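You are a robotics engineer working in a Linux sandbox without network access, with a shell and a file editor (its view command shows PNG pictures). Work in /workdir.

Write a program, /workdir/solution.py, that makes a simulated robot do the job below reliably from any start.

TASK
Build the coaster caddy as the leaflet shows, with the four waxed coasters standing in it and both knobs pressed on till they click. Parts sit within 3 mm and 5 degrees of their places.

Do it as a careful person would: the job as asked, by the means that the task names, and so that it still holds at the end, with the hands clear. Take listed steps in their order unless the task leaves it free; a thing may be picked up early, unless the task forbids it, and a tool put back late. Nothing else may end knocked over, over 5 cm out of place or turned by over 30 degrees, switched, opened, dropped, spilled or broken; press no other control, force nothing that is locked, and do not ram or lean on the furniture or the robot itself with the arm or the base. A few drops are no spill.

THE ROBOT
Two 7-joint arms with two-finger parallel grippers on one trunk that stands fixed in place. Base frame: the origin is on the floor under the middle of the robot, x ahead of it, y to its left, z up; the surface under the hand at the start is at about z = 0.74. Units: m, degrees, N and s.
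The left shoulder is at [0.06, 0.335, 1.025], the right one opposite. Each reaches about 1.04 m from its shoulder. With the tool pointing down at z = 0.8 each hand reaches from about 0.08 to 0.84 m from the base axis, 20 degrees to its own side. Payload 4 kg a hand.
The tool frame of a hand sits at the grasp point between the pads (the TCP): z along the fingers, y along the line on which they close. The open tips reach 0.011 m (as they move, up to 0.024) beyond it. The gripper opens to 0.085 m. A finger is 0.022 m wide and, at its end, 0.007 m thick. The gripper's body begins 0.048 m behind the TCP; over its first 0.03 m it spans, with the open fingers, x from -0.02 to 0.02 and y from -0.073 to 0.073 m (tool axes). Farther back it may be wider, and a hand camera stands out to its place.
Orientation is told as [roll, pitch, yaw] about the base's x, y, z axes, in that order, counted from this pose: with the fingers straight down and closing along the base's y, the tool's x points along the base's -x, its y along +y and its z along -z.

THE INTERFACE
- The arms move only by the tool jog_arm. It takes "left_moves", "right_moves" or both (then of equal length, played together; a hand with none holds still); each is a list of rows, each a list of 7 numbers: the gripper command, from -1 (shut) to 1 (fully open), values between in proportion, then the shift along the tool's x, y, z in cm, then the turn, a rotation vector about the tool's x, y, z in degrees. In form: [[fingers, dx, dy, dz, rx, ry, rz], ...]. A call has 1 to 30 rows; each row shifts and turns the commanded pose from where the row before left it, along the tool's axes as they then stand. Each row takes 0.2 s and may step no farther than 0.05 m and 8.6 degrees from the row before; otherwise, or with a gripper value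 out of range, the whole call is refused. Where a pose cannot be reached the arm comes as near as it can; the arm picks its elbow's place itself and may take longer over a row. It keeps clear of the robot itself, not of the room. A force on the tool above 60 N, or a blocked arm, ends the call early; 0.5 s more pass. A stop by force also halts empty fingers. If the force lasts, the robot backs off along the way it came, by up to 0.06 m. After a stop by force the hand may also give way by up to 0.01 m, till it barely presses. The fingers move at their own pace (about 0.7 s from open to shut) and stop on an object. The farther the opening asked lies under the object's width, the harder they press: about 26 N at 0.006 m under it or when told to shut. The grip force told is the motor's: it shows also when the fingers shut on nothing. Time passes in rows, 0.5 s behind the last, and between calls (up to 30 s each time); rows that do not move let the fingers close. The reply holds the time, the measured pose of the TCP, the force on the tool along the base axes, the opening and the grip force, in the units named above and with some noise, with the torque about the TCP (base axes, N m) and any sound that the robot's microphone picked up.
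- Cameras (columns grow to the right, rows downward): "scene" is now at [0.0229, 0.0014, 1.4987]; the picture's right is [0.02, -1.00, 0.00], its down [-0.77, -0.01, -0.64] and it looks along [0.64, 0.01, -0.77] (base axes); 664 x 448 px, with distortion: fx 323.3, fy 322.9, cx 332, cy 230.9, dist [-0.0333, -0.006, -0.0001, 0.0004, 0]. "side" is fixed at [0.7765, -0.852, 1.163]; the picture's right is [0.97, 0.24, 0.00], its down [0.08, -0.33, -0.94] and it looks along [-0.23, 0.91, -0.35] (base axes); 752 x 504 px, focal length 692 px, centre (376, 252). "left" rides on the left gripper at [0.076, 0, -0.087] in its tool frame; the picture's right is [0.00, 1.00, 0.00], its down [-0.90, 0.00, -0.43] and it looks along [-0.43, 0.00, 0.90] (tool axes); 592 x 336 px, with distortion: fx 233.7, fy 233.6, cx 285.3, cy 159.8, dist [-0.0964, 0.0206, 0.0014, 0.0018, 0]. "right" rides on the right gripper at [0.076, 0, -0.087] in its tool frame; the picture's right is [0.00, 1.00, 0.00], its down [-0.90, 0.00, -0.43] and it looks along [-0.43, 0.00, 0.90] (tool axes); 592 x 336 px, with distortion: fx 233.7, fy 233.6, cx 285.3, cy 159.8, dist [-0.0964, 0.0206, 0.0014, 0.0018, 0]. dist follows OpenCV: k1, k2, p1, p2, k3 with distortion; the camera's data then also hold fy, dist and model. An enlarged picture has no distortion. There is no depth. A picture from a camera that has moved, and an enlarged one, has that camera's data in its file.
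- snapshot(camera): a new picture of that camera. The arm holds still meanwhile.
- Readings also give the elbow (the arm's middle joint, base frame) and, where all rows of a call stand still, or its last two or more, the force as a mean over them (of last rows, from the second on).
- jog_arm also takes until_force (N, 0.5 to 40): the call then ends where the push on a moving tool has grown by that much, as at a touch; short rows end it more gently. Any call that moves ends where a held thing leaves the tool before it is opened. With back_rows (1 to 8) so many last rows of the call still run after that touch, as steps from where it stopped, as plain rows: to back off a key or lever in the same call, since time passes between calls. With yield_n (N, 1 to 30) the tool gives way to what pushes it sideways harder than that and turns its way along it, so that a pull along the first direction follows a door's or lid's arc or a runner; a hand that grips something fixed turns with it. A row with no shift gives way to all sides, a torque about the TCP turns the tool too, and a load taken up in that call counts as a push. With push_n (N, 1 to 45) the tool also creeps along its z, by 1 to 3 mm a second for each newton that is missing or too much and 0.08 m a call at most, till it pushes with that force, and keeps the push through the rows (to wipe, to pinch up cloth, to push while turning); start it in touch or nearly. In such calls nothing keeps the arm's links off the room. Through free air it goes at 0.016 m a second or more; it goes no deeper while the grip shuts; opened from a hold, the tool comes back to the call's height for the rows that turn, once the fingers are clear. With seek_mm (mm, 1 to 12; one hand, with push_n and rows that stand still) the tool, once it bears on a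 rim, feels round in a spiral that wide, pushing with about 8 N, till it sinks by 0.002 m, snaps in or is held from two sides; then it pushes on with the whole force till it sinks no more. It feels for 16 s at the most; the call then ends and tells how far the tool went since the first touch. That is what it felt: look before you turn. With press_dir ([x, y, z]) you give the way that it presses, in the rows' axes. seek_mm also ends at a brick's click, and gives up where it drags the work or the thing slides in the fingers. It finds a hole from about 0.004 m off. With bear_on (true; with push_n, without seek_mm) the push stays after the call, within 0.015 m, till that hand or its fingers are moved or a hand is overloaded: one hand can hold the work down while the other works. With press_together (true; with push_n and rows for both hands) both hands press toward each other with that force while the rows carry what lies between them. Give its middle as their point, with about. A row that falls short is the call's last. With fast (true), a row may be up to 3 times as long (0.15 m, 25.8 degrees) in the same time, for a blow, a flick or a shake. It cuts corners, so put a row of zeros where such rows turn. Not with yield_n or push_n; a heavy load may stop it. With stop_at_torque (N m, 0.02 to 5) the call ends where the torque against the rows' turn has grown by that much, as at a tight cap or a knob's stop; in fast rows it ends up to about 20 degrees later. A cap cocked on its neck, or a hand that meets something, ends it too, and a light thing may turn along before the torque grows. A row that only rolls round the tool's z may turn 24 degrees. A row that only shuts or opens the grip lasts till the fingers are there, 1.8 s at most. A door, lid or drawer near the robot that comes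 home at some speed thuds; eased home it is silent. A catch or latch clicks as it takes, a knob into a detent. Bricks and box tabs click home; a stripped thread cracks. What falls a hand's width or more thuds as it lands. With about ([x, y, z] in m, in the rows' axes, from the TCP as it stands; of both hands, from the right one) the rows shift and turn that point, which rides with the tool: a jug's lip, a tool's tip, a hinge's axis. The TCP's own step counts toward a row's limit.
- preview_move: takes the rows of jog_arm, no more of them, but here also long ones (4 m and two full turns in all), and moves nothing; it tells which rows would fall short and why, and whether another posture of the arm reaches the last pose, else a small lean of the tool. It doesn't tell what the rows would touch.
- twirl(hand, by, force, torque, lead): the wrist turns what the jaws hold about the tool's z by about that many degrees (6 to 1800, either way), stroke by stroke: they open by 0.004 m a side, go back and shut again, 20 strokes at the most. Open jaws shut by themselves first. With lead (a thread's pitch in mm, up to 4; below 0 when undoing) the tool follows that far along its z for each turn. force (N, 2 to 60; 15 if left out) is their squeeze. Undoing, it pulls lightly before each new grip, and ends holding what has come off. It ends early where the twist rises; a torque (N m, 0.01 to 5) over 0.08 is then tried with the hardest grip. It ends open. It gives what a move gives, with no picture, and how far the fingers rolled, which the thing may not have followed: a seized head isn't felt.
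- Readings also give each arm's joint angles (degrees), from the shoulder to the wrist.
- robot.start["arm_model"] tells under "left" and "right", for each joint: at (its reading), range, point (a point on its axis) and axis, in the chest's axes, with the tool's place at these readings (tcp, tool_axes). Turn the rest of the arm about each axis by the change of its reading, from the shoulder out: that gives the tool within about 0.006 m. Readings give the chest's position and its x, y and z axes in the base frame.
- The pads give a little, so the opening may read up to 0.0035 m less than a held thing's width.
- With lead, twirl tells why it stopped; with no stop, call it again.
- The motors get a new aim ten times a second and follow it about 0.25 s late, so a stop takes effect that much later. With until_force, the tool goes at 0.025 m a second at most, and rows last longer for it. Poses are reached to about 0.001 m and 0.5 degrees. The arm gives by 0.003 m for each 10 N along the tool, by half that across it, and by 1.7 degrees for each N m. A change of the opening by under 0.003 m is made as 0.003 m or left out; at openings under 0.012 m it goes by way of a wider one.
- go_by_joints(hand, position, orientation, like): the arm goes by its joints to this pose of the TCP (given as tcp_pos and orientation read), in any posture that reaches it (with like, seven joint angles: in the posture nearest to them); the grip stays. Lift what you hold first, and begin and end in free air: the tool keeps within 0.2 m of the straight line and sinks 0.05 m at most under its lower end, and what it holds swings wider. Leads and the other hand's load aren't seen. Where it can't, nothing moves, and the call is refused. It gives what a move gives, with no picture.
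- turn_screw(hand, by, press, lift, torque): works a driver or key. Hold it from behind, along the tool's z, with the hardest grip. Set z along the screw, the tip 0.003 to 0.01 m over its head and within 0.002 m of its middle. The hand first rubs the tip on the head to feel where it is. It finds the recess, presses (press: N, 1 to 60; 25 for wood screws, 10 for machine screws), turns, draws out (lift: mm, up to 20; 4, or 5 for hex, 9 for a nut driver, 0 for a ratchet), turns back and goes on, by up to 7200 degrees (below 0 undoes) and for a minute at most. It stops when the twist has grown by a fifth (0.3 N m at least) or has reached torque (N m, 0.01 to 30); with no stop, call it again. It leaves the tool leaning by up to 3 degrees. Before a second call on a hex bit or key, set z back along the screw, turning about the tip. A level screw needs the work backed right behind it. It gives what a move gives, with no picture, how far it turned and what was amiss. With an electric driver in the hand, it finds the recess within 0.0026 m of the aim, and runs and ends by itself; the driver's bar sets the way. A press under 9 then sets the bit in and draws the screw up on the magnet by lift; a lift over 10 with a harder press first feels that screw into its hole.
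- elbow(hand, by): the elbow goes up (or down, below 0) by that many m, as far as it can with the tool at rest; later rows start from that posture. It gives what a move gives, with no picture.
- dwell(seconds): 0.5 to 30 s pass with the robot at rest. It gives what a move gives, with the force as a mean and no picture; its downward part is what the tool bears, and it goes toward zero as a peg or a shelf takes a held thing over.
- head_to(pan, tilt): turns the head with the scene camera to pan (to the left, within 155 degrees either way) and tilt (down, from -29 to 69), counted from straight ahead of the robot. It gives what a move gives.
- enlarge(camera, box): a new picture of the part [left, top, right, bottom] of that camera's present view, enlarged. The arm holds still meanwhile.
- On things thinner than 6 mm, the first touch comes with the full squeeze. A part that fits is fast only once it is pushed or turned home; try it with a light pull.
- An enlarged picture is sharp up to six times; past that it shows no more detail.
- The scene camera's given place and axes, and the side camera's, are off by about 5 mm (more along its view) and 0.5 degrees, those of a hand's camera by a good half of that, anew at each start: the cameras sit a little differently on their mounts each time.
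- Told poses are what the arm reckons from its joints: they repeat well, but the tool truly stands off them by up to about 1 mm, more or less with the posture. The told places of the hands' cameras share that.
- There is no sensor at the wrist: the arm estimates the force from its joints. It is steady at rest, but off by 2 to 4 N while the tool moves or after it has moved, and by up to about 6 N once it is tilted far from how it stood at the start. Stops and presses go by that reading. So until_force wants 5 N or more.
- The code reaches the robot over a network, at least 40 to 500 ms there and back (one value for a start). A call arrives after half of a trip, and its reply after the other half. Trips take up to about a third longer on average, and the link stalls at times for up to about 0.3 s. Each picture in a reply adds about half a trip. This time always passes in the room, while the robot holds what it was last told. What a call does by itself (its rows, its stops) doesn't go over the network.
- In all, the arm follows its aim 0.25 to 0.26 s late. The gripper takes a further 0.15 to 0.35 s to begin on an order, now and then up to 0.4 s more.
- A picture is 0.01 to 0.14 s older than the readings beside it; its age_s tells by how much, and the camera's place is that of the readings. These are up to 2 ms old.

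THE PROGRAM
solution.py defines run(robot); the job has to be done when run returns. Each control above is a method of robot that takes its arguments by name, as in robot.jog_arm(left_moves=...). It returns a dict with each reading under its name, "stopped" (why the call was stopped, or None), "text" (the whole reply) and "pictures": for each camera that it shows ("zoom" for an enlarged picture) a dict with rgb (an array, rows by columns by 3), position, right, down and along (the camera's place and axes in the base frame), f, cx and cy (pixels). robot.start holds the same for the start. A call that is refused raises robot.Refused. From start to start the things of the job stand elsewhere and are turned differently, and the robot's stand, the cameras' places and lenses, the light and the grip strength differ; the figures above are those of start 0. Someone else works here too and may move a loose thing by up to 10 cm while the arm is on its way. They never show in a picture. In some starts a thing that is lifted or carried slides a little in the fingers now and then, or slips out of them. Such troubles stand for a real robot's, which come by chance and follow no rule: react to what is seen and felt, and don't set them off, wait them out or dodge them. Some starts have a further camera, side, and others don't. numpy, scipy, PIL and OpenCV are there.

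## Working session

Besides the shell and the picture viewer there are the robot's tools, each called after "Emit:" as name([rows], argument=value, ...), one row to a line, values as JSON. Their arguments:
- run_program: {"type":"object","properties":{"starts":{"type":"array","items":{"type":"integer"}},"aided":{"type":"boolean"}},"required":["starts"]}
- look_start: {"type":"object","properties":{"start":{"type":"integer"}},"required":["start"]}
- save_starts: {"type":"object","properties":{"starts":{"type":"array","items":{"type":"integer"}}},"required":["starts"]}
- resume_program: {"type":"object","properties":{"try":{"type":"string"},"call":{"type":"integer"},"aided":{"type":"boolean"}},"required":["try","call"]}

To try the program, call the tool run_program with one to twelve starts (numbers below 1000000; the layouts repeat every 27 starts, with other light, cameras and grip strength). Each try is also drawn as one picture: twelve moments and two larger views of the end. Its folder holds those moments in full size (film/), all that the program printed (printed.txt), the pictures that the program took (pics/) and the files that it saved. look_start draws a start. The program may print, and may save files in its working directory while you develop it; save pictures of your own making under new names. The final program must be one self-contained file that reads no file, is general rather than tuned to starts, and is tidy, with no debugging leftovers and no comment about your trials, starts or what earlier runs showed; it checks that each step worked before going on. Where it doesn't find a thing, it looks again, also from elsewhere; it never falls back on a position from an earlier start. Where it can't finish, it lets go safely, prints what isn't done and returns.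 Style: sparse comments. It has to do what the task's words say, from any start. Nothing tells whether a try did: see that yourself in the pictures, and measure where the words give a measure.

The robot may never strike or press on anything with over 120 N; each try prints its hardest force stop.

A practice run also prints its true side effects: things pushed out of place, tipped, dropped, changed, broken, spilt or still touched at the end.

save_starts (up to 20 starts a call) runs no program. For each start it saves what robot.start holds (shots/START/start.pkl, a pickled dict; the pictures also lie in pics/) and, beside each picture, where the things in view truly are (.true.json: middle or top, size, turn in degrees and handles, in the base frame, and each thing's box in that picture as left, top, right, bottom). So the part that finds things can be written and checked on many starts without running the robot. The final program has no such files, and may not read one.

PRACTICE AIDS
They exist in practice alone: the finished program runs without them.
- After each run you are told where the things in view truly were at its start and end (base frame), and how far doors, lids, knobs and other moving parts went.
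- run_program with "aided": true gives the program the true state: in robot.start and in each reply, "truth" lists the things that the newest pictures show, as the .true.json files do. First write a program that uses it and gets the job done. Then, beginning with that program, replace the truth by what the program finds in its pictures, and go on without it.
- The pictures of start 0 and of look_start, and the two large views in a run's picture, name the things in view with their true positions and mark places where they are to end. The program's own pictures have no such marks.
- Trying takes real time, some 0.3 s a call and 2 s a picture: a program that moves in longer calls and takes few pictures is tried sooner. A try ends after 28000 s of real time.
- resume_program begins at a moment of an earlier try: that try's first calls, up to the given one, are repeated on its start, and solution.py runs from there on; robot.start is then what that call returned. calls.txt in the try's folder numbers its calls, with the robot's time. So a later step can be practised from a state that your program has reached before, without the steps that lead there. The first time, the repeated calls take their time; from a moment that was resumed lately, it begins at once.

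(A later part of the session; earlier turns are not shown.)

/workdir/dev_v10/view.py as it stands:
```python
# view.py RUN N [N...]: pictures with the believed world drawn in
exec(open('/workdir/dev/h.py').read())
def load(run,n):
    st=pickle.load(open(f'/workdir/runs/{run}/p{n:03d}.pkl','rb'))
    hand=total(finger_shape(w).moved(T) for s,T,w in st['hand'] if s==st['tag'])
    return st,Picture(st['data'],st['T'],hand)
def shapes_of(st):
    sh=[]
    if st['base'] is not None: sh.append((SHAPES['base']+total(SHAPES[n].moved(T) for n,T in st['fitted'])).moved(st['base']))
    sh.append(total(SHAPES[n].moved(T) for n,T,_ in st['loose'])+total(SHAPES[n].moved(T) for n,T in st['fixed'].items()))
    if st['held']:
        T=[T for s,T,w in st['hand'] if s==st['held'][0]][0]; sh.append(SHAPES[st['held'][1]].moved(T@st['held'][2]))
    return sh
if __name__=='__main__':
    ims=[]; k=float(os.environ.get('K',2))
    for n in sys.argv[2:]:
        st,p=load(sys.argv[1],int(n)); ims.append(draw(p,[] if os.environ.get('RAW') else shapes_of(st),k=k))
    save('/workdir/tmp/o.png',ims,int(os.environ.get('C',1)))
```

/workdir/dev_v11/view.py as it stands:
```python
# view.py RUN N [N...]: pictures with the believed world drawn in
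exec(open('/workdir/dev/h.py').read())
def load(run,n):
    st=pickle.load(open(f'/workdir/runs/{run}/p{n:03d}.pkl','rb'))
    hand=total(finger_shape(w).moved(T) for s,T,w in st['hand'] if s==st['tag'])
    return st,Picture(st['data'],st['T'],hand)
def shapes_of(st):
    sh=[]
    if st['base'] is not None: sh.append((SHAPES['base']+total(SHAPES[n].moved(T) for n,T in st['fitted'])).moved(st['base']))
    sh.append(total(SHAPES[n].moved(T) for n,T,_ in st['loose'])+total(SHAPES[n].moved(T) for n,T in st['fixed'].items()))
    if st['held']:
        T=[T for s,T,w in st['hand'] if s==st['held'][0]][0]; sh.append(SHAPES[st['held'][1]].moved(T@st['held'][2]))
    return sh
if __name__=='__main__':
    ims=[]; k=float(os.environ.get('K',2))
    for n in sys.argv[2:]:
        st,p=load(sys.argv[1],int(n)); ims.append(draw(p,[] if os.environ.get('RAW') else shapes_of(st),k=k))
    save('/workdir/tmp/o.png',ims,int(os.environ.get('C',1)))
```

```bash
cd /workdir && cat dev/p4_kit.py
```

```text
# ---------------------------------------------------------------- the steps of the leaflet

@dataclass(eq=False)
class Grip:
    cost: float
    width: float
    T: np.ndarray  # the tool in the frame of the held part
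    rock: np.ndarray = field(default_factory=pose)  # how the part tips as the fingers close
    down: np.ndarray = field(default_factory=pose)  # how the part is turned when it is set down
    play: float = 0.016  # the fingers come this much wider


class Drag(Grip):
    """Finger tips set on a part's top, to slide it over the bench."""


class Pivot(Grip):
    """Shut fingers against the near side of a flat part, to turn it up against a holder's side."""
    BITE = 0.004

    def __init__(self, part, wall, along, turned, cost):
        _, thick, length = np.ptp(part.kind.shape.points(), axis=0)
        x, y, _ = apply(inverse(wall), part.middle())
        self.out = wall[:3, 1]
        self.stood = wall @ pose((x, thick / 2, 0), 180 * (part.T[2, 1] > 0))
        angles = np.linspace(90, RANDOM.uniform(2.5, 4.5), 28)  # it falls upright by itself, but tips if pushed too far
        tips = [apply(wall @ leaning(thick, angle), (along, thick / 2, length - self.BITE)) for angle in angles]
        self.way = [touching(wall @ turned, tip, -unit(self.out + UP)) for tip in tips]
        start = shifted(self.way[0], (y - length / 2 + self.BITE + 0.01) * self.out)
        super().__init__(cost, 0.0, inverse(part.T) @ start, play=0.0)


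def leaning(thick, angle):
    """How a part that stands against a wall moves as it leans out, with its foot in the corner."""
    return pose((0, thick * sine(90 - angle), 0), roll=-angle) @ pose((0, -thick, 0))


@dataclass(eq=False)
class Kind:
    name: str
    wood: str
    seats: list  # on the base
    hover: float  # this far over its seat it is still free
    gates: dict  # heights over the seat (mm) where it may catch, with its play there in x and y (mm)
    grips: list
    spare_grips: list = field(default_factory=list)  # to move it when it has fallen over or lies in a tight place
    turns: tuple = (0, 180)
    tilts: tuple = (0,)
    way_in: tuple = ((0, 0, 0),)  # at a height (mm): its shift (mm) and its slope toward the leading end
    rest: float = 0.0  # it is let go this far over its seat; heights count from there
    slide: float = 6.0  # it still goes in after sliding this far in the fingers (mm)
    pivots: tuple = ()  # if it has fallen flat: how far inside a holder's corner it may be stood up (mm)

    @property
    def shape(self):
        return SHAPES[self.name]


def grip_at(width, x, z, yaw, lean, roll=0, best=0, cost=0.0):
    """The grip with the middle of the finger tips at x, z (mm) of a part."""
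    T = pose(yaw=yaw) @ tool((x * MM, 0, z * MM), 0, lean)
    rock = pose((0, 0, 0.011), roll=roll) @ pose((0, 0, -0.011))
    cost = cost + abs(lean - best) / 40 + 0.3 * (lean < 0) + abs(roll) / 10
    return Grip(cost, width * MM, shifted(T, -TIP * T[:3, 2]), rock)


def sine(angle):
    return np.sin(np.radians(angle))


def low_grips(width, floor, yaws, shifts=(0,), rolls=(0,), leans=(0, 12, 24, 36, -12, -24, -36)):
    return [grip_at(width, x + 3 * sine(lean), floor + 8 * abs(sine(lean)) + 12 * abs(sine(roll)),
                    yaw, lean, roll, cost=abs(x) / 60)
            for yaw, x, roll, lean in product(yaws, shifts, rolls, leans)]


def side_grips(width, places, cost=0.0):
    return [grip_at(width, side * x, z, yaw, side * lean, best=side * 45, cost=cost)
            for (x, z, lean), side, yaw in product(places, (1, -1), (90, 270))]


def lying(grips, *ways):
    """The same grips from above on a part that lies in these ways."""
    return [replace(grip, T=inverse(way) @ grip.T, down=way) for way in ways for grip in grips]


def toppling(width, height, *ways):
    """Grips on a part that stands in one of these wrong ways, to let it fall on its side."""
    grips = lying(low_grips(width, height - 8, (0, 180), leans=(0, 12, -12)), *ways)
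    return [replace(grip, down=pose(roll=roll) @ grip.down) for grip in grips for roll in (35, -35)]


END = Kind("end piece", "pale", [pose((x * MM, 0, 0), 90) for x in (-66, 66)], 0.030, {13.5: (0.9, 0.7)},
           [grip_at(12, 20 * sine(lean), 99, yaw, lean) for yaw in (0, 180) for lean in (0, 12, 22, 32, -12, -22, -32)]
           + side_grips(30, [(-4.5, 115, 30), (-2.8, 117, 45), (-0.5, 122, 60)], 2.0),
           side_grips(30, [(2, 124, 75), (4.5, 124, 88)], 2.0)
           + [grip for width, z in ((30, 124), (9, 145), (50, -12.5))
              for grip in lying(low_grips(width, 2, (0, 180)),
                                *(pose((-z * MM, 0, 0.006), s * 90, roll=s * 90) for s in (1, -1)))])
# A rail is laid in the slots a little to one end, then pushed along till its notches drop.
RAIL = Kind("rail", "walnut", [pose((0, y * MM, 0.016)) for y in (-55, 55)], 0.030, {12.5: (9, 0.6)},
            low_grips(10, 5, (0, 180), (0, -25, 25), (0, -9, 9, -18, 18)),
            lying(low_grips(22, 2, (0, 180), (0, -40, 40), (0, -9, 9)),
                  *(pose((0, s * 0.011, 0.005), roll=s * 90) for s in (1, -1)))
            + toppling(10, 22, pose((0, 0, 0.022), roll=180)),
            way_in=((0, 4, 0),), rest=0.008, pivots=(-25, -5))
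# A coaster's gripped corner goes in first and leans on the groove's end, so that the far corner clears.
COASTER = Kind("coaster", "pale", [pose((x * MM, 0, -0.014), 90) for x in (-39, -13, 13, 39)], 0.070,
               {55: (2.0, 9), 17: (1.8, 0.45), 11.5: (1.5, 0.6)},
               [grip_at(15, x, 80, yaw, lean, best=20) for yaw in (0, 180)
                for x, lean in ((-33, 30), (-35, 20), (-36, 10), (0, 0), (33, -30), (35, -20))],
               lying([grip_at(15, x, 81, yaw, lean, cost=0.3) for yaw in (0, 180) for x, lean in
                      ((0, 0), (-25, 0), (25, 0), (-35, 20), (35, -20), (-34, 45), (34, -45))],
                     *(pose((0, 0, 0.0475), pitch=a) @ pose((0, 0, -0.0475)) for a in (0, 90, 180, 270))),
               way_in=((4, 1, 0), (9.5, 1.6, 3), (12.6, 1.6, 3.5), (14.6, -1.6, 3.5), (24, -1.6, 3.5), (48, 0.2, 3.5)),
               tilts=(0, -2, 2), slide=2.0, pivots=(10, 30, 50, 70))
BAR = Kind("handle bar", "walnut", [pose((0, 0, 0.132))], 0.040, {22: (1.0, 1.0)},
           low_grips(26, 2.5, (0, 180), (0, -25, 25)),
           toppling(12, 26, *(pose((0, s * 0.006, 0.013), roll=s * 90) for s in (1, -1))))
KNOB = Kind("knob", "walnut", [pose((x * MM, 0, 0.144)) for x in (-66, 66)], 0.034, {10: (0.8, 0.8)},
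            low_grips(20, 4, range(0, 360, 30)),
            side_grips(20, [(0, 9.5, 45), (2, 11, 60)])
            + low_grips(20, 7, range(0, 360, 10), (-5, 5), leans=(0, 6, -6)),
            turns=tuple(range(0, 360, 30)), slide=3.5)
STEPS = [END, RAIL, COASTER, BAR, KNOB]
LOW_THINGS = slab(rectangle(-100, 1400, -900, 900), 700, TABLE / MM + 12)
HOLDERS = {"rack": (COASTER, [pose((0, y * MM, -0.015)) for y in (-69, -23, 23, 69)]),
           "stand": (END, [pose((0, y * MM, 0)) for y in (-32, 32)])}


@dataclass(eq=False)
class Part:
    kind: Kind
    T: np.ndarray
    rough: bool = True
    stray: bool = False  # no longer as it was laid out
    slides: int = 0
    clicked: bool = False

    def placed(self):
        return self.kind.shape.moved(self.T)

    def middle(self):
        return apply(self.T, self.kind.shape.middle())

    def upright_grips(self):
        return [grip for grip in self.kind.grips + self.kind.spare_grips if grip.down[2, 2] > 0.9]

    def flat_grips(self):
        return [grip for grip in self.kind.spare_grips if grip.down[2, 2] <= 0.9]

    def drags(self):
        axis = abs(self.T[2, :3]).argmax()
        normal, thick = self.T[:3, axis] * np.sign(self.T[2, axis]), np.ptp(self.kind.shape.points(), axis=0)[axis]
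        top = self.middle() + normal * thick / 2
        flat = pose(top) @ turning(normal, UP) @ pose(-top) @ self.T
        along, placed = np.degrees(np.arctan2(flat[1, 0], flat[0, 0])), self.kind.shape.moved(flat)
        for opening, yaw, lean in product((0.07, 0.03, 0.0), range(0, 360, 15), (0, 20)):
            T = tool(top, along + yaw, lean) @ pose((0, 0, -finger_length(opening)))
            tips = top + np.outer((1, -1), T[:3, 1]) * (opening / 2 + 0.003) - 0.002 * UP
            if thick < 0.03 and normal[2] > 0.75 and placed.distance(tips).max() < 0:
                yield Drag(lean / 40 - 15 * opening, opening, inverse(flat) @ T,
                           rock=inverse(self.T) @ flat, down=pose(yaw=-along) @ flat, play=0.0)


def settled(kind, T):
    """A found pose, turned the most upright among like ones, and squared up if it lies on something level."""
    middle = pose(kind.shape.middle())
    alike = {COASTER: [pose(pitch=a) for a in (0, 90, 180, 270)], BAR: [pose(), pose(roll=180)],
             KNOB: [pose(yaw=a) for a in range(360)]}.get(kind, [pose()])
    C = max((T @ middle @ R for R in alike), key=lambda C: C[2, 2] + 0.01 * C[2, 1])
    axis = np.abs(C[2, :3]).argmax()
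    levelling = turning(C[:3, axis] * np.sign(C[2, axis]), UP)
    squared = shifted(levelling @ shifted(C, -C[:3, 3]), C[:3, 3]) @ inverse(middle)
    if kind.shape.apart(squared, C @ inverse(middle)) < 0.0035:
        for level in (TABLE, TABLE + 0.02, TABLE + 0.0055):
            drop = level - kind.shape.bottom(squared)
            if abs(drop) < 0.003:
                return raised(squared, drop)
    return C @ inverse(middle)


class Bench:
    """What is known of the things on the bench."""

    def __init__(self):
        self.base = None
        self.rough = {"base", "rack", "stand"}
        self.fixed = {}
        self.row = None  # the frame of the line of holders
        self.keep_off = Shape()
        self.unsure = Shape()  # where a lost part may be
        self.loose = []
        self.fitted = []  # parts with their poses on the base

    def caddy(self, wood=None):
        parts = total(part.placed() for part in self.fitted if wood in (None, part.kind.wood))
        return parts if wood == "walnut" else SHAPES["base"] + parts

    def free_seats(self, kind):
        taken = [part.T for part in self.fitted if part.kind is kind]
        return [S for S in kind.seats if all(gap(S, T)[0] > 0.005 for T in taken)]

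    def loose_ones(self, kind):
        return [part for part in self.loose if part.kind is kind]

    def missing(self, kind):
        return len(self.free_seats(kind)) - len(self.loose_ones(kind))

    def things(self, *without):
        """The shapes of all that is known, but for those parts and names."""
        shapes = [SHAPES[name].moved(T) for name, T in self.fixed.items() if name not in without]
        shapes += [part.placed() for part in self.loose if part not in without]
        if self.base is not None and "base" not in without:
            shapes.append(self.caddy().moved(self.base))
        return total(shapes)

    def obstacles(self):
        return self.things() + self.keep_off + self.unsure + LOW_THINGS

    def off_bench(self, points):
        """How far these points lie outside the part of the bench that belongs to this job."""
        u, v, _ = np.moveaxis(apply(inverse(self.row), points), -1, 0)
        return np.max([-0.535 - u, u - 0.22, -0.235 - v, v - 0.25], 0)

    def free_places(self, part, down, margin):
        """Poses for a part that lies as given, well on the bench and clear of things."""
        ground = Relief(self.row, self.off_bench, (self.things(part) + self.keep_off, margin))
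        spots = apply(self.row, MM * np.array(list(product(range(-490, 140, 20), range(-180, 120, 20), [0]))))
        places = []
        for turned in (pose(yaw=heading(self.row) + yaw) @ down for yaw in range(0, 360, 30)):
            points = spots[:, None] + apply(turned, part.kind.shape.points())
            free = (ground.height(points) < TABLE).all(1) & (self.off_bench(points).max(1) < 0.03)
            places += [shifted(turned, spot) for spot in spots[free]]
        return places

    def walls(self):
        """The holders' sides: frames with x along their foot and y outward, each with half its length."""
        for name, quarter in product(HOLDERS, range(4)):
            half, out = np.roll(SHAPES[name].points().max(0)[:2], quarter)
            yield self.fixed[name] @ pose(yaw=90 * quarter) @ pose((0, out, -0.02)), half - 0.005

    def wall_places(self, kind, down):
        """The poses of a part that lies as given, next to a holder and ready to be stood up against it."""
        length = np.ptp(kind.shape.points()[:, 2])
        places = [wall @ pose((side * (half - inside * MM), length / 2 + 0.005, 0), yaw) @ down
                  for (wall, half), inside, side, yaw in product(self.walls(), kind.pivots, (1, -1), range(0, 360, 90))]
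        return [P for P in places if any(self.walls_at(kind, P))]

    def walls_at(self, kind, T):
        """The walls against which a part that lies at T can be stood up, each with the place to push at."""
        thick = np.ptp(kind.shape.points()[:, 1])
        for wall, half in self.walls():
            points = apply(inverse(wall) @ T, kind.shape.points())
            (left, off, _), (right, _, top) = np.maximum(points.min(0), -half), np.minimum(points.max(0), half)
            if (kind.pivots and -0.004 < off < 0.016 and right - left > 0.04 and top < thick + 0.004
                    and settled(kind, wall @ inverse(wall @ leaning(thick, 90)) @ T)[2, 2] > 0.98):
                yield wall, (left + right) / 2

    def relief(self, *without):
        exact = [name for name in ("base", "rack", "stand") if name not in self.rough]
        racked = [part for part in self.loose if part.kind.wood == "pale" and not part.rough]
        others = [item for item in (*self.fixed, "base", *self.loose) if item not in exact + racked]
        return Relief(pose((*self.base[:2, 3], 0), heading(self.base)), self.off_bench,
                      (self.things(*others, *without), 0.007),
                      (self.things(*exact, *racked, *without) + self.keep_off + LOW_THINGS, 0.02))

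    def room(self, T, opening, *without):
        """How much room the hand has at T and on its way up, told up to 12 mm."""
        hands = [hand_shape(opening).moved(drawn_back(T, z)) for z in (0, 0.015, 0.035, 0.06, 0.1, 0.15)]
        if hands[0].points()[:, 2].min() < TABLE:
            return -1.0
        things = self.things(*without)
        return min(min(clearance(hand, things, 0.012), 0.008 + 0.3 * clearance(hand, self.keep_off, 0.014))
                   for hand in hands)

    # -------- from the head's picture

    def lay_out(self, picture):
        """Finds the base, the holders with their parts, and the leaflet."""
        self.base, self.fixed, self.loose = None, {}, []
        if not self.find_base(picture):
            return False
        for name, (kind, slots) in HOLDERS.items():
            body = total(kind.shape.moved(S) for S in slots)
            found = detect(picture, SHAPES[name] + body, kind.wood, pose((0, 0, TABLE + 0.02)), self.things(), body)
            if not found:
                return False
            self.fixed[name] = found.T
            self.loose += [Part(kind, found.T @ S) for S in slots]
        along = self.fixed["stand"][:3, 3] - self.fixed["rack"][:3, 3]
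        for part in self.loose:
            if part.T[:3, 1] @ along > 0:  # the cork faces away from the stand
                part.T = part.T @ pose(yaw=180)
        self.row = row = pose((*self.fixed["stand"][:2, 3], TABLE), np.degrees(np.arctan2(along[1], along[0])))
        self.fixed["leaflet"] = search(picture, SHAPES["leaflet"], row @ pose((-0.225, 0.103, 0)), 0.09, 6,
                                       self.things(), 0.004)[1]
        # Beyond the stand are the hoses, valves and sign of another job; behind the bench is a wall.
        zones = [(165, 500, -220, 50, 16), (160, 500, 50, 200, 130), (190, 500, 160, 200, 420),
                 (-600, 500, 320, 360, 600)]
        self.keep_off = total(slab(rectangle(*zone[:4]), 0, zone[4]) for zone in zones).moved(row)
        return True

    def find_base(self, picture):
        found = detect(picture, self.caddy(), "pale", pose((0, 0, TABLE + 0.02)), self.things("base"), SHAPES["base"],
                       360 if self.fitted else 180)
        if found and self.base is not None and not self.fitted and gap(found.T, self.base)[1] > 90:
            found.T = found.T @ pose(yaw=180)
        if found:
            self.base = found.T
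        return bool(found)

    def find_loose(self, picture, rough, kinds=(BAR, RAIL, KNOB)):
        for kind in kinds:
            for _ in range(self.missing(kind)):
                turn = 6 if kind is KNOB else 180
                found = detect(picture, kind.shape, kind.wood, pose((0, 0, TABLE)), self.things(), turn=turn)
                if not found:
                    break
                self.loose.append(Part(kind, found.T, rough))

    def unexplained(self, picture, kind):
        """The two places where the most of this kind's wood shows though nothing known is there."""
        places = BENCH[self.off_bench(BENCH) < 0]
        known = 1 - picture.without(np.ones(picture.size[::-1], np.float32), self.things())
        size = int(0.02 / picture.pixel_size(self.base[:3, 3])) | 1
        image = cv2.blur(picture.woods[kind.wood] * (1 - cv2.dilate(known, np.ones((size, size)))), (size, size))
        scores, found = likeness(picture, image, 0.01 * UP[None], places), []
        while len(found) < 2 and scores.max() > 0.1:
            found.append(places[scores.argmax()] + 0.02 * UP)
            scores[norm(places - found[-1]) < 0.12] = 0
        return found

    # -------- from the hands' pictures

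    def check_base(self, picture, screens=Shape()):
        """Follows the caddy; False if it should show there and doesn't."""
        screens = screens + self.things("base")
        if len(picture.visible(self.caddy().moved(self.base), screens)) < 80:
            return True
        for span in (0.025,) if "base" in self.rough else (0.0, 0.025):
            found = refit(picture, self.caddy(), self.base, screens, span, 6)
            if found.support > 0.5:
                self.base = found.T
                self.rough.discard("base")
                return True
        return self.find_base(picture)

    def check_holders(self, picture):
        for name, (kind, _) in HOLDERS.items():
            T = self.fixed[name]
            parts = [part for part in self.loose_ones(kind) if part.rough]
            shape = SHAPES[name] + total(part.placed() for part in parts).moved(inverse(T))
            screens = self.things(name, *parts)
            if name in self.rough and len(picture.visible(shape.moved(T), screens)) > 150:
                found = refit(picture, shape, T, screens, 0.022, 4)
                if found.support > 0.5:
                    self.fixed[name] = found.T
                    self.rough.discard(name)
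                    for part in parts:
                        part.T, part.rough = found.T @ inverse(T) @ part.T, False

    def check_part(self, picture, part):
        screens = self.things(part)
        ways = [part.T] + [part.T @ pose((0, 0, 0.022), roll=180)] * (part.kind is RAIL and part.stray)
        tries = [refit(picture, part.kind.shape, T, screens, span, 0 if part.kind is KNOB else 8)
                 for T in ways for span in (0.0, 0.025)]
        found = max(tries, key=lambda guess: guess.match)
        if found.seen > 8 and found.support * wood_share(picture, found.placed(), part.kind.wood, screens) > 0.42:
            part.T, part.rough = found.T, False
            return True
        return False

    def lies_down(self, picture, knob):
        """Whether a knob that has passed for upright fits the picture better on its side."""
        lying = [knob.T @ pose((0, 0, 0.01), yaw, 90) @ pose((0, 0, -0.011)) for yaw in range(0, 360, 20)]
        matches = [refit(picture, knob.kind.shape, T, self.things(knob), 0.006, 10).match for T in [knob.T] + lying]
        return knob.T[2, 2] > 0.9 and np.argmax(matches) > 0

    def update(self, picture, wanted=None):
        """Follows all that the picture shows well, and drops what is no longer there."""
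        self.check_holders(picture)
        base_seen = self.check_base(picture)
        for part in list(self.loose):
            plain = part.kind.wood == "walnut" and shown(picture, part.placed(), self.things(part)) > 0.8
            if (part is wanted or plain) and not self.check_part(picture, part):
                self.loose.remove(part)
        self.find_loose(picture, False)
        return base_seen

    def resting_poses(self, kind, spot, count=120000):
        """Many ways in which a part might have come to rest near a spot."""
        angles = RANDOM.uniform(-180, 180, (count, 3))
        level = RANDOM.random((count, 2)) < 0.6
        angles[:, :2] = np.where(level, np.round(angles[:, :2] / 90) * 90, angles[:, :2])
        angles[:, 1] *= np.where(RANDOM.random(count) < 0.8, 0.15 * ~level[:, 1], 1.0)
        poses = np.tile(np.eye(4), (count, 1, 1))
        poses[:, :3, :3] = Rotation.from_euler("xyz", angles, degrees=True).as_matrix()
        poses[:, :2, 3] = spot[:2] + RANDOM.normal(0, 0.06, (count, 2)) - (poses[:, :2, :3] @ kind.shape.middle())
        ground = Relief(pose(spot), self.off_bench, (self.things("leaflet"), 0))
        lifts = []
        for point in RANDOM.permutation(kind.shape.marks["at"])[:60]:
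            at = poses[:, :3, :3] @ point + poses[:, :3, 3]
            lifts.append(np.maximum(ground.height(at), TABLE) - at[:, 2])
        poses[:, 2, 3] = np.max(lifts, 0)
        homes = [self.base @ S for S in self.free_seats(kind)]
        homes += [self.fixed[name] @ S for name, (held, slots) in HOLDERS.items() if held is kind for S in slots]
        return np.array([*poses, *(raised(T, z) for T in homes for z in np.arange(0, 0.03, 0.004))])

    def find_stray(self, pictures, kind, spot):
        """Finds a part however it lies near this spot, and notes it as loose, or as fitted if it is in its seat."""
        other_wood = [part for part in self.loose if part.kind.wood != kind.wood]
        same_wood = self.things(*self.fixed, "base", *other_wood) + self.caddy(kind.wood).moved(self.base)
        found = locate(pictures, kind.shape, kind.wood, self.resting_poses(kind, spot), self.things(), same_wood)
        borne = kind.shape.bottom(found.T) < TABLE + 0.01 or clearance(found.placed(), self.things("leaflet")) < 0.008
        if found.score < 0.1 or not borne:  # the leaflet shows such parts too
            return False
        T = found.T
        if kind is COASTER:
            front, back = (0.3 if amount is None else amount for amount in engraving(pictures, T, self.things()))
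            T = T @ pose(yaw=180 * (back > front))
        T, self.unsure = settled(kind, T), Shape()
        for S, turn in product(self.free_seats(kind), (0, 180)):
            seat = S @ pose(yaw=heading(inverse(self.base @ S) @ T) if kind is KNOB else turn)
            if kind.shape.apart(self.base @ seat, T) < 0.0035:
                self.fitted.append(Part(kind, seat))
                return True
        self.loose.append(Part(kind, T, False, True))
        return True
```

```bash
cd /workdir && sed -n 518,595p runs/066_start156/log.txt | cut -c1-260
```

```text
 721 STATE at call 348
 724   #349 preview every row is in reach
 724 PLAN coaster Grip right cost 4.46 part (436.8 97.4 745.0 | [ 0.   0.  -0.5]) grip (40.2 -0.0 103.6 | [  0. -10. 180.]) rock 0 seat (-39.0 0.0 -14.0 | [  0.   0. -90.]) 2
 725   #350 preview every row is in reach
 725   #351 t679 r 3  [0.4025, -0.2408, 0.9615] [-2.1, -19.8, 145.4] F [0.7, 0.4, 0.8] w 0.05 J [ 28  24  36 101 -25  78 -19]  
 727   #352 t682 r 11  [0.4773, 0.0965, 0.9083] [-0.1, -10.1, 179.5] F [1.8, 1.4, 1.2] w 0.0851 J [ 51  52  24  53 -24  87 -32]  
 729   #354 snapshot right
 729     fit check_base sup 0.82 m 0.62 n 452 chg [-0.41 -0.45  0.79 -0.22 -0.07  0.07] (377.7 -201.5 760.8 | [-0.2 -0.1  0.1])
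 729     fit check_part sup 0.97 m 0.88 n 93 chg [-2.86  1.8  -0.04  0.08  0.01  0.54] (433.9 99.2 745.0 | [0.1 0.  0.5])
 729     fit check_part sup 0.97 m 0.88 n 93 chg [-0.89 -0.19 -0.06  0.08  0.02  0.53] (433.9 99.2 744.9 | [0.1 0.  0.5])
 730   #355 t686 r 4  [0.4742, 0.0992, 0.9083] [-0.1, -10.1, 179.9] F [0.7, -0.2, 0.0] w 0.0307 J [ 52  52  24  53 -24  87 -32]  
 732   #356 t689 r 13 {'until_force': 10} [0.4745, 0.0993, 0.8477] [-0.1, -10.1, 180.0] F [1.2, 0.7, 0.1] w 0.0307 J [ 52  56  22  58 -25  79 -30]  
 733   #357 t691 r 2  [0.4747, 0.0992, 0.8482] [-0.1, -10.1, 179.9] F [1.2, 0.7, 0.4] w 0.0148 J [ 52  55  22  58 -25  79 -30]  
 735   #359 snapshot right
 740   #360 t699 r 27  [0.3578, -0.0681, 0.8816] [-2.1, -13.6, 145.4] F [0.2, 1.2, -0.1] w 0.0148 J [ 53  28  31 109 -33  57 -38]  
 745   #361 t705 r 23  [0.3895, -0.2501, 0.9619] [-2.1, -13.5, 144.9] F [-0.3, 0.6, -0.4] w 0.0148 J [ 37  19  42 107 -22  72 -21]  
 748   #362 t708 r 12 {'until_force': 9} [0.3917, -0.2634, 0.9169] [-2.1, -13.5, 144.9] F [0.4, 1.0, 2.0] w 0.0148 J [ 32  23  41 111 -25  65 -14]  
 750   #364 snapshot right
 750     held [ 1 ] weight 3.29
 750     fit sight sup 1.00 m 0.81 n 85 chg [0.   0.08 0.   0.01 0.   0.06] (391.7 -263.5 916.7 | [-177.9   13.5  -35.2])
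 750     fit check_base sup 0.86 m 0.67 n 721 chg [0.88 0.55 0.11 0.02 0.05 0.05] (378.6 -200.9 760.1 | [0.  0.  0.1])
 750       HELD true-believed [ 0.4 -0.6 -0.5] tilt 92 rel [ 0.  -0.8 -0.5]
 752   #365 t712 r 7 {'until_force': 7} [0.3929, -0.2631, 0.9045] [-2.1, -13.5, 144.9] F [-0.7, 1.2, 1.5] w 0.0148 J [ 32  24  40 112 -26  63 -13]  
 752       at [0.56 0.31] h 58.0
 755   #366 t716 r 17 {'until_force': 7} [0.3905, -0.262, 0.8662] [-2.1, -13.5, 144.9] F [1.2, 1.2, 0.9] w 0.0148 J [ 31  29  39 115 -31  58  -8]  
 755       at [-0.24 -0.18] h 19.7
 758   #367 t718 r 8 {'until_force': 7} [0.3918, -0.2621, 0.8603] [-2.1, -13.5, 144.9] F [1.7, 0.8, 0.8] w 0.0148 J [ 30  29  38 115 -32  57  -8]  
 758       at [-0.45  0.49] h 13.8
 761   #368 t721 r 18 {'until_force': 7} [0.3923, -0.2638, 0.8579] [-2.1, -11.6, 145.2] F [0.4, 0.9, 0.4] w 0.0148 J [ 31  29  38 117 -31  54  -8] STOP stopped in row 10 (right hand): F
 761       at [ 2.41 -0.83] h 9.9
 765   #369 t725 r 17 {'until_force': 7} [0.3886, -0.2589, 0.8515] [-2.2, -9.5, 145.2] F [1.0, -0.5, 1.4] w 0.0148 J [ 33  28  38 119 -32  50  -9] STOP stopped in row 14 (right hand): F
 765       at [0.93 1.25] h 2.0
 766   #370 t726 r 2  [0.3873, -0.2589, 0.8515] [-2.2, -9.6, 145.2] F [1.6, 0.1, 1.7] w 0.02 J [ 33  28  38 120 -32  50  -9]  
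 768   #371 t729 r 9  [0.3858, -0.2611, 0.9218] [-2.3, -9.5, 145.2] F [-0.1, -0.2, 0.5] w 0.0204 J [ 37  19  42 114 -23  60 -18]  
 769   #372 t731 r 2  [0.3859, -0.2611, 0.9215] [-2.3, -9.6, 145.2] F [-0.1, -0.2, 0.5] w 0.0503 J [ 37  19  42 114 -23  61 -18]  
 771   #374 snapshot right
 771     fit check_base sup 0.80 m 0.64 n 809 chg [-3.45  0.61 -0.18 -0.09  0.14  0.03] (375.1 -200.3 759.8 | [-0.1  0.1  0. ])
 771     fit sits_right sup 0.87 m 0.64 n 101 chg [ 0.11  0.27  5.91 -0.12  0.58 -0.03] (352.9 -232.0 751.9 | [ -0.1   0.6 -35.2])
 771     fit sits_right sup 0.50 m 0.51 n 8 chg [ 0.06 -0.   -0.04  0.    0.01  0.  ] (352.9 -232.1 751.9 | [ -0.1   0.6 -35.2])
 771       true caddy base [ -0.1  -1.1 -10. ] yaw -179.8 tilt 0
 771       true waxed coaster [-38.3  -2.4  40. ] yaw -89.8 tilt 90
 771       true waxed coaster [-12.3  -1.2  33. ] yaw -89.8 tilt 90
 771       true waxed coaster [13.  -0.5 33. ] yaw -89.8 tilt 90
 771       true waxed coaster [39.6 -0.1 33. ] yaw -89.8 tilt 90
 771       true caddy end piece [66.  -1.1 71. ] yaw -179.8 tilt 0
 771       true caddy rail [ 0.2 54.1 27. ] yaw -179.8 tilt 0
 771       true caddy end piece [-66.1  -1.1  71. ] yaw -179.8 tilt 0
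 771       true caddy rail [ -0.3 -56.3  27. ] yaw -179.8 tilt 0
 771 TROUBLE the coaster doesn't sit right
 772   #375 preview every row is in reach
 772   #376 preview every row is in reach
 773   #377 t734 r 1  [0.3857, -0.2613, 0.9366] [-2.3, -9.5, 145.2] F [-0.2, 0.9, 1.6] w 0.0503 J [ 38  18  43 113 -21  63 -20]  
 774   #378 t736 r 4  [0.4176, -0.2681, 0.9115] [-0.2, -30.1, 150.7] F [1.4, 2.6, 0.1] w 0.0851 J [ 21  39  37  93 -29  87  -4]  
 776   #380 snapshot right
 776   #381 preview every row is in reach
 777   #382 preview every row is in reach
 777   #383 t739 r 1  [0.4175, -0.2684, 0.9244] [-0.2, -29.9, 150.6] F [1.1, 0.3, -0.2] w 0.0851 J [ 21  37  37  92 -28  89  -5]  
 781   #384 t745 r 27  [0.3187, -0.2115, 0.9545] [-0.2, -15.1, -29.4] F [0.9, 0.1, 1.3] w 0.0851 J [ 38   0  -2 128  19  49  99]  
 782   #386 snapshot right
 783   #387 preview every row is in reach
 783   #388 preview every row is in reach
 784   #389 t749 r 1  [0.3188, -0.2117, 0.9545] [-0.1, -15.0, -29.5] F [0.6, 0.1, 1.0] w 0.0851 J [ 38   0  -2 128  19  49  99]  
 787   #390 t755 r 27  [0.3525, -0.231, 0.958] [0.0, 1.8, 147.2] F [0.0, 1.4, 0.4] w 0.0851 J [ 36   6  17 119   0  55 -51]  
 788   #391 t756 r 4  [0.3565, -0.2344, 0.9601] [0.1, 0.1, 120.3] F [0.8, 0.3, 0.9] w 0.0851 J [ 35   7  20 117  -2  57 -74]  
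 789   #393 snapshot right
 790   #394 preview every row is in reach
 790   #395 preview every row is in reach
 791   #396 t760 r 1  [0.3565, -0.2343, 0.9604] [0.0, 0.0, 120.5] F [0.9, 0.6, 1.0] w 0.0851 J [ 35   6  20 117  -2  57 -74]  
 793   #397 t764 r 18  [0.3569, -0.2346, 0.9314] [-0.1, -0.1, -119.5] F [1.4, -0.4, 1.3] w 0.0851 J [ 23   9   6 120  -1  51  44]  
 794   #399 snapshot right
 795     fit check_base sup 0.84 m 0.65 n 885 chg [ 0.19  0.42  0.17  0.01  0.03 -0.06] (375.3 -199.9 760.2 | [ 0.   0.  -0.1])
 795     fit check_base sup 0.83 m 0.64 n 927 chg [ 0.77 -0.28 -0.12  0.22  0.07  0.  ] (376.1 -200.2 759.9 | [0.2 0.1 0. ])
 795     fit check_base sup 0.75 m 0.58 n 864 chg [-0.43 -0.22  0.2  -0.15 -0.07  0.05] (375.6 -200.4 760.2 | [-0.2 -0.1  0.1])
 795     fit check_base sup 0.88 m 0.69 n 598 chg [-0.08 -0.49  0.32  0.1  -0.04 -0.05] (375.6 -200.9 760.3 | [ 0.1 -0.  -0.1])
 803   locate score 0.23 match 0.73 n 353 (360.5 -237.0 847.9 | [-180.    -9.   144.9])
 803 LOCATED coaster True loose [('(348.4 -228.5 754.0 | [ -0.    9.  -35.1])', array([ 354.4, -232.7,  800.9]))] fitted 7
 803       truth [([0.355, -0.233, 0.8], -35.0, 90), ([0.369, -0.211, 0.793], -35.0, 90), ([0.383, -0.19, 0.793], -35.0, 90), ([0.398, -0.168, 0.793], -35.0, 90), ([0.637, -0.181, 0.873], -94.0, 0)]
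 803 STATE at call 399
```

```bash
cd /workdir && K=1.2 C=2 python3 dev/view.py 066_start156 364 374 380 386 393 399 2>&1 | tail -2; cat dev/p1_geom.py | sed -n 230,352p
```

```text
    turn = np.arange(sides) * 2 * np.pi / sides
    return np.c_[x + radius * np.cos(turn), radius * np.sin(turn)]


def rounded(half_x, half_y, radius):
    return [(sx * (half_x - radius) + radius * np.cos(a), sy * (half_y - radius) + radius * np.sin(a))
            for k, (sx, sy) in enumerate([(1, 1), (-1, 1), (-1, -1), (1, -1)])
            for a in np.radians(90 * k + np.array([0, 30, 60, 90]))]


def mirrored(half):
    return half + [(-x, z) for x, z in reversed(half)]


def lathe(profile):
    corners = np.vstack([lift_outline(circle(r), z, 2) for r, z in profile])
    marks = [edge(*e, smooth=True) for e in hull_edges(ConvexHull(corners * MM))]
    return Shape([Solid.around(corners)], marks)


def column(place, radius, top):
    return slab(circle(radius / MM), 0, top / MM).moved(pose((*place[:2], 0)))


def total(shapes):
    return sum(shapes, Shape())


def clearance(one, other, limit=0.03):
    """The least distance between two shapes, told only up to the limit."""
    if not one.solids or not other.solids:
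        return limit
    centres = [np.array([s.centre for s in shape.solids]) for shape in (one, other)]
    radii = [np.array([s.radius for s in shape.solids]) for shape in (one, other)]
    bound = norm(centres[0][:, None] - centres[1]) - radii[0][:, None] - radii[1]
    for i, j in zip(*np.nonzero(bound < limit)):
        a, b = one.solids[i], other.solids[j]
        if b.distance(a.centre[None])[0] - a.radius < limit:
            limit = min(limit, a.distance(b.wire).min(), b.distance(a.wire).min())
    return limit


# ---------------------------------------------------------------- the kit
# Each part has x along its length, y through its gripped width and z up.

def draw_base():
    pockets = [rectangle(x - 8, x + 8, -48.1, 48.1) for x in (-39, -13, 13, 39)]
    pockets += [rectangle(x - 6.4, x + 6.4, -25.4, 25.4) for x in (-66, 66)]
    return prism(rounded(86, 68, 5), -20, 0) + total(rims(p, 0, 0, bevel=1.1, hole=True) for p in pockets)


def draw_end():
    side = [(25, -13.5), (25, 0), (67, 0), (67, 36), (60.5, 36), (60.5, 24), (49.5, 24), (49.5, 36),
            (43.5, 42), (15, 112), (15, 132)]
    pieces = [rectangle(-25, 25, -13.5, 0), rectangle(-67, 67, 0, 24), rectangle(60.5, 67, 24, 36),
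              rectangle(-67, -60.5, 24, 36), mirrored(side[6:9]), mirrored(side[8:10]), mirrored(side[9:])]
    peg = lathe([(4.5, 132), (4.5, 153), (3.5, 154)])
    return total(slab(p, -6, 6, 1) for p in pieces) + rims(mirrored(side), -6, 6, 1) + peg


def draw_rail():
    side = [(59.5, 0), (59.5, 8), (72.5, 8), (72.5, 0), (84, 0), (84, 22)]
    return slab(rectangle(-84, 84, 0, 22), -5, 5, 1) + rims(mirrored(side), -5, 5, 1)


def draw_coaster():
    wood = prism(rectangle(-47.5, 47.5, 0, 95), -7.5, 4.5, 1, 0.8)
    cork = prism(rectangle(-46.5, 46.5, 1, 94), 4.5, 7.5, 1, 0.0)
    shape = wood + cork
    return Shape(shape.solids, [shape.marks[abs(shape.marks["at"][:, 1] - 0.0045) > 1e-6]])


def draw_bar():
    holes = [rims(circle(5, x, 12), 12, 12, bevel=0.8, hole=True) for x in (-66, 66)]
    return prism(rounded(82, 13, 8), 0, 12) + total(holes)


SHAPES = {"base": draw_base(), "end piece": draw_end(), "rail": draw_rail(), "coaster": draw_coaster(),
          "handle bar": draw_bar(), "knob": lathe([(10, 0), (10, 16), (8, 20), (4, 22)]),
          "rack": prism(rounded(57, 89, 5), -20, 0), "stand": prism(rounded(57, 51, 5), -20, 0),
          "leaflet": prism([(0, 0), (193, 0), (134, 265)], -210, 210, 0, 0.0)}


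def finger_length(opening):
    """How far the tips reach beyond the TCP."""
    return np.sqrt(0.057 ** 2 - (opening / 2 - 0.0063) ** 2) - 0.033


@lru_cache(maxsize=None)
def draw_hand(opening):
    """The gripper, its camera and the wrist in the tool frame, at an opening in whole mm."""
    y, z = opening / 2, finger_length(opening * MM) / MM - 24
    pivot = np.array([57 + opening * 0.12, -66 - opening * 0.2])
    outlines = [(11, rectangle(y, y + 6.5, z - 13.5, z + 24)),
                (7.5, [(y, z - 20), (y + 13, z - 20), (y + 13, z + 12), (y + 11, z + 17.5), (y, z + 17.5)]),
                (13.5, [(y + 1, z - 17), (y + 15, z - 16), (y + 31, z - 22), (y + 28, z - 33), (y + 1, z - 30)]),
                (19.5, [(y + 1, z - 24), (y + 13, z - 24), (19, -84), (7, -84)]),
                (17, [(y + 20, z - 30), (y + 31, z - 24), pivot + (7, 0), pivot + (0, -7), (35, -82), (33, -60)])]
    parts = [slab(np.array(o, float) * [side, 1], -half, half, 0) for side in (1, -1) for half, o in outlines]
    camera = [(65, -93), (87, -83), (98, -106), (77, -116)]
    parts += [slab(mirrored([(19, -49), (42, -80), (38, -102)]), -17, 17, 0),
              slab(circle(39, sides=8), -160, -100), slab(circle(48, sides=8), -330, -160),
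              slab(rectangle(-55, -30, -14, 14), -121, -83), slab(rectangle(20, 82, -46, 46), -185, -150),
              slab(camera, -14, 14, 1), slab([(38, -120), (75, -103), (77, -112), (38, -129)], -6, 6, 1)]
    return total(parts)


def hand_shape(opening):
    return draw_hand(int(round(opening / MM)))


def finger_shape(opening):
    return Shape(hand_shape(opening).solids[:10])


def draw_pads():
    """The edges of the fully open pads that the hand's camera sees best."""
    outline = [(-11, -26.5), (11, -26.5), (11, 8.5), (8.5, 11), (-8.5, 11), (-11, 8.5)]
    pads = total(prism(outline, lo, lo + 5.2, 1, 0.0) for lo in (43.8, -49))
    rubber = total(prism(outline, lo, lo + 1.3, 1, 0.0) for lo in (42.5, -43.8))
    x, y, z = rubber.marks["at"].T / MM
    grey, dark = pads.marks["at"][:, 0] > 10.9 * MM, (abs(y) < 42.6) & (z > -14) & (x < 8.5)
    return Shape(pads.solids + rubber.solids, [pads.marks[grey], rubber.marks[dark]])
```

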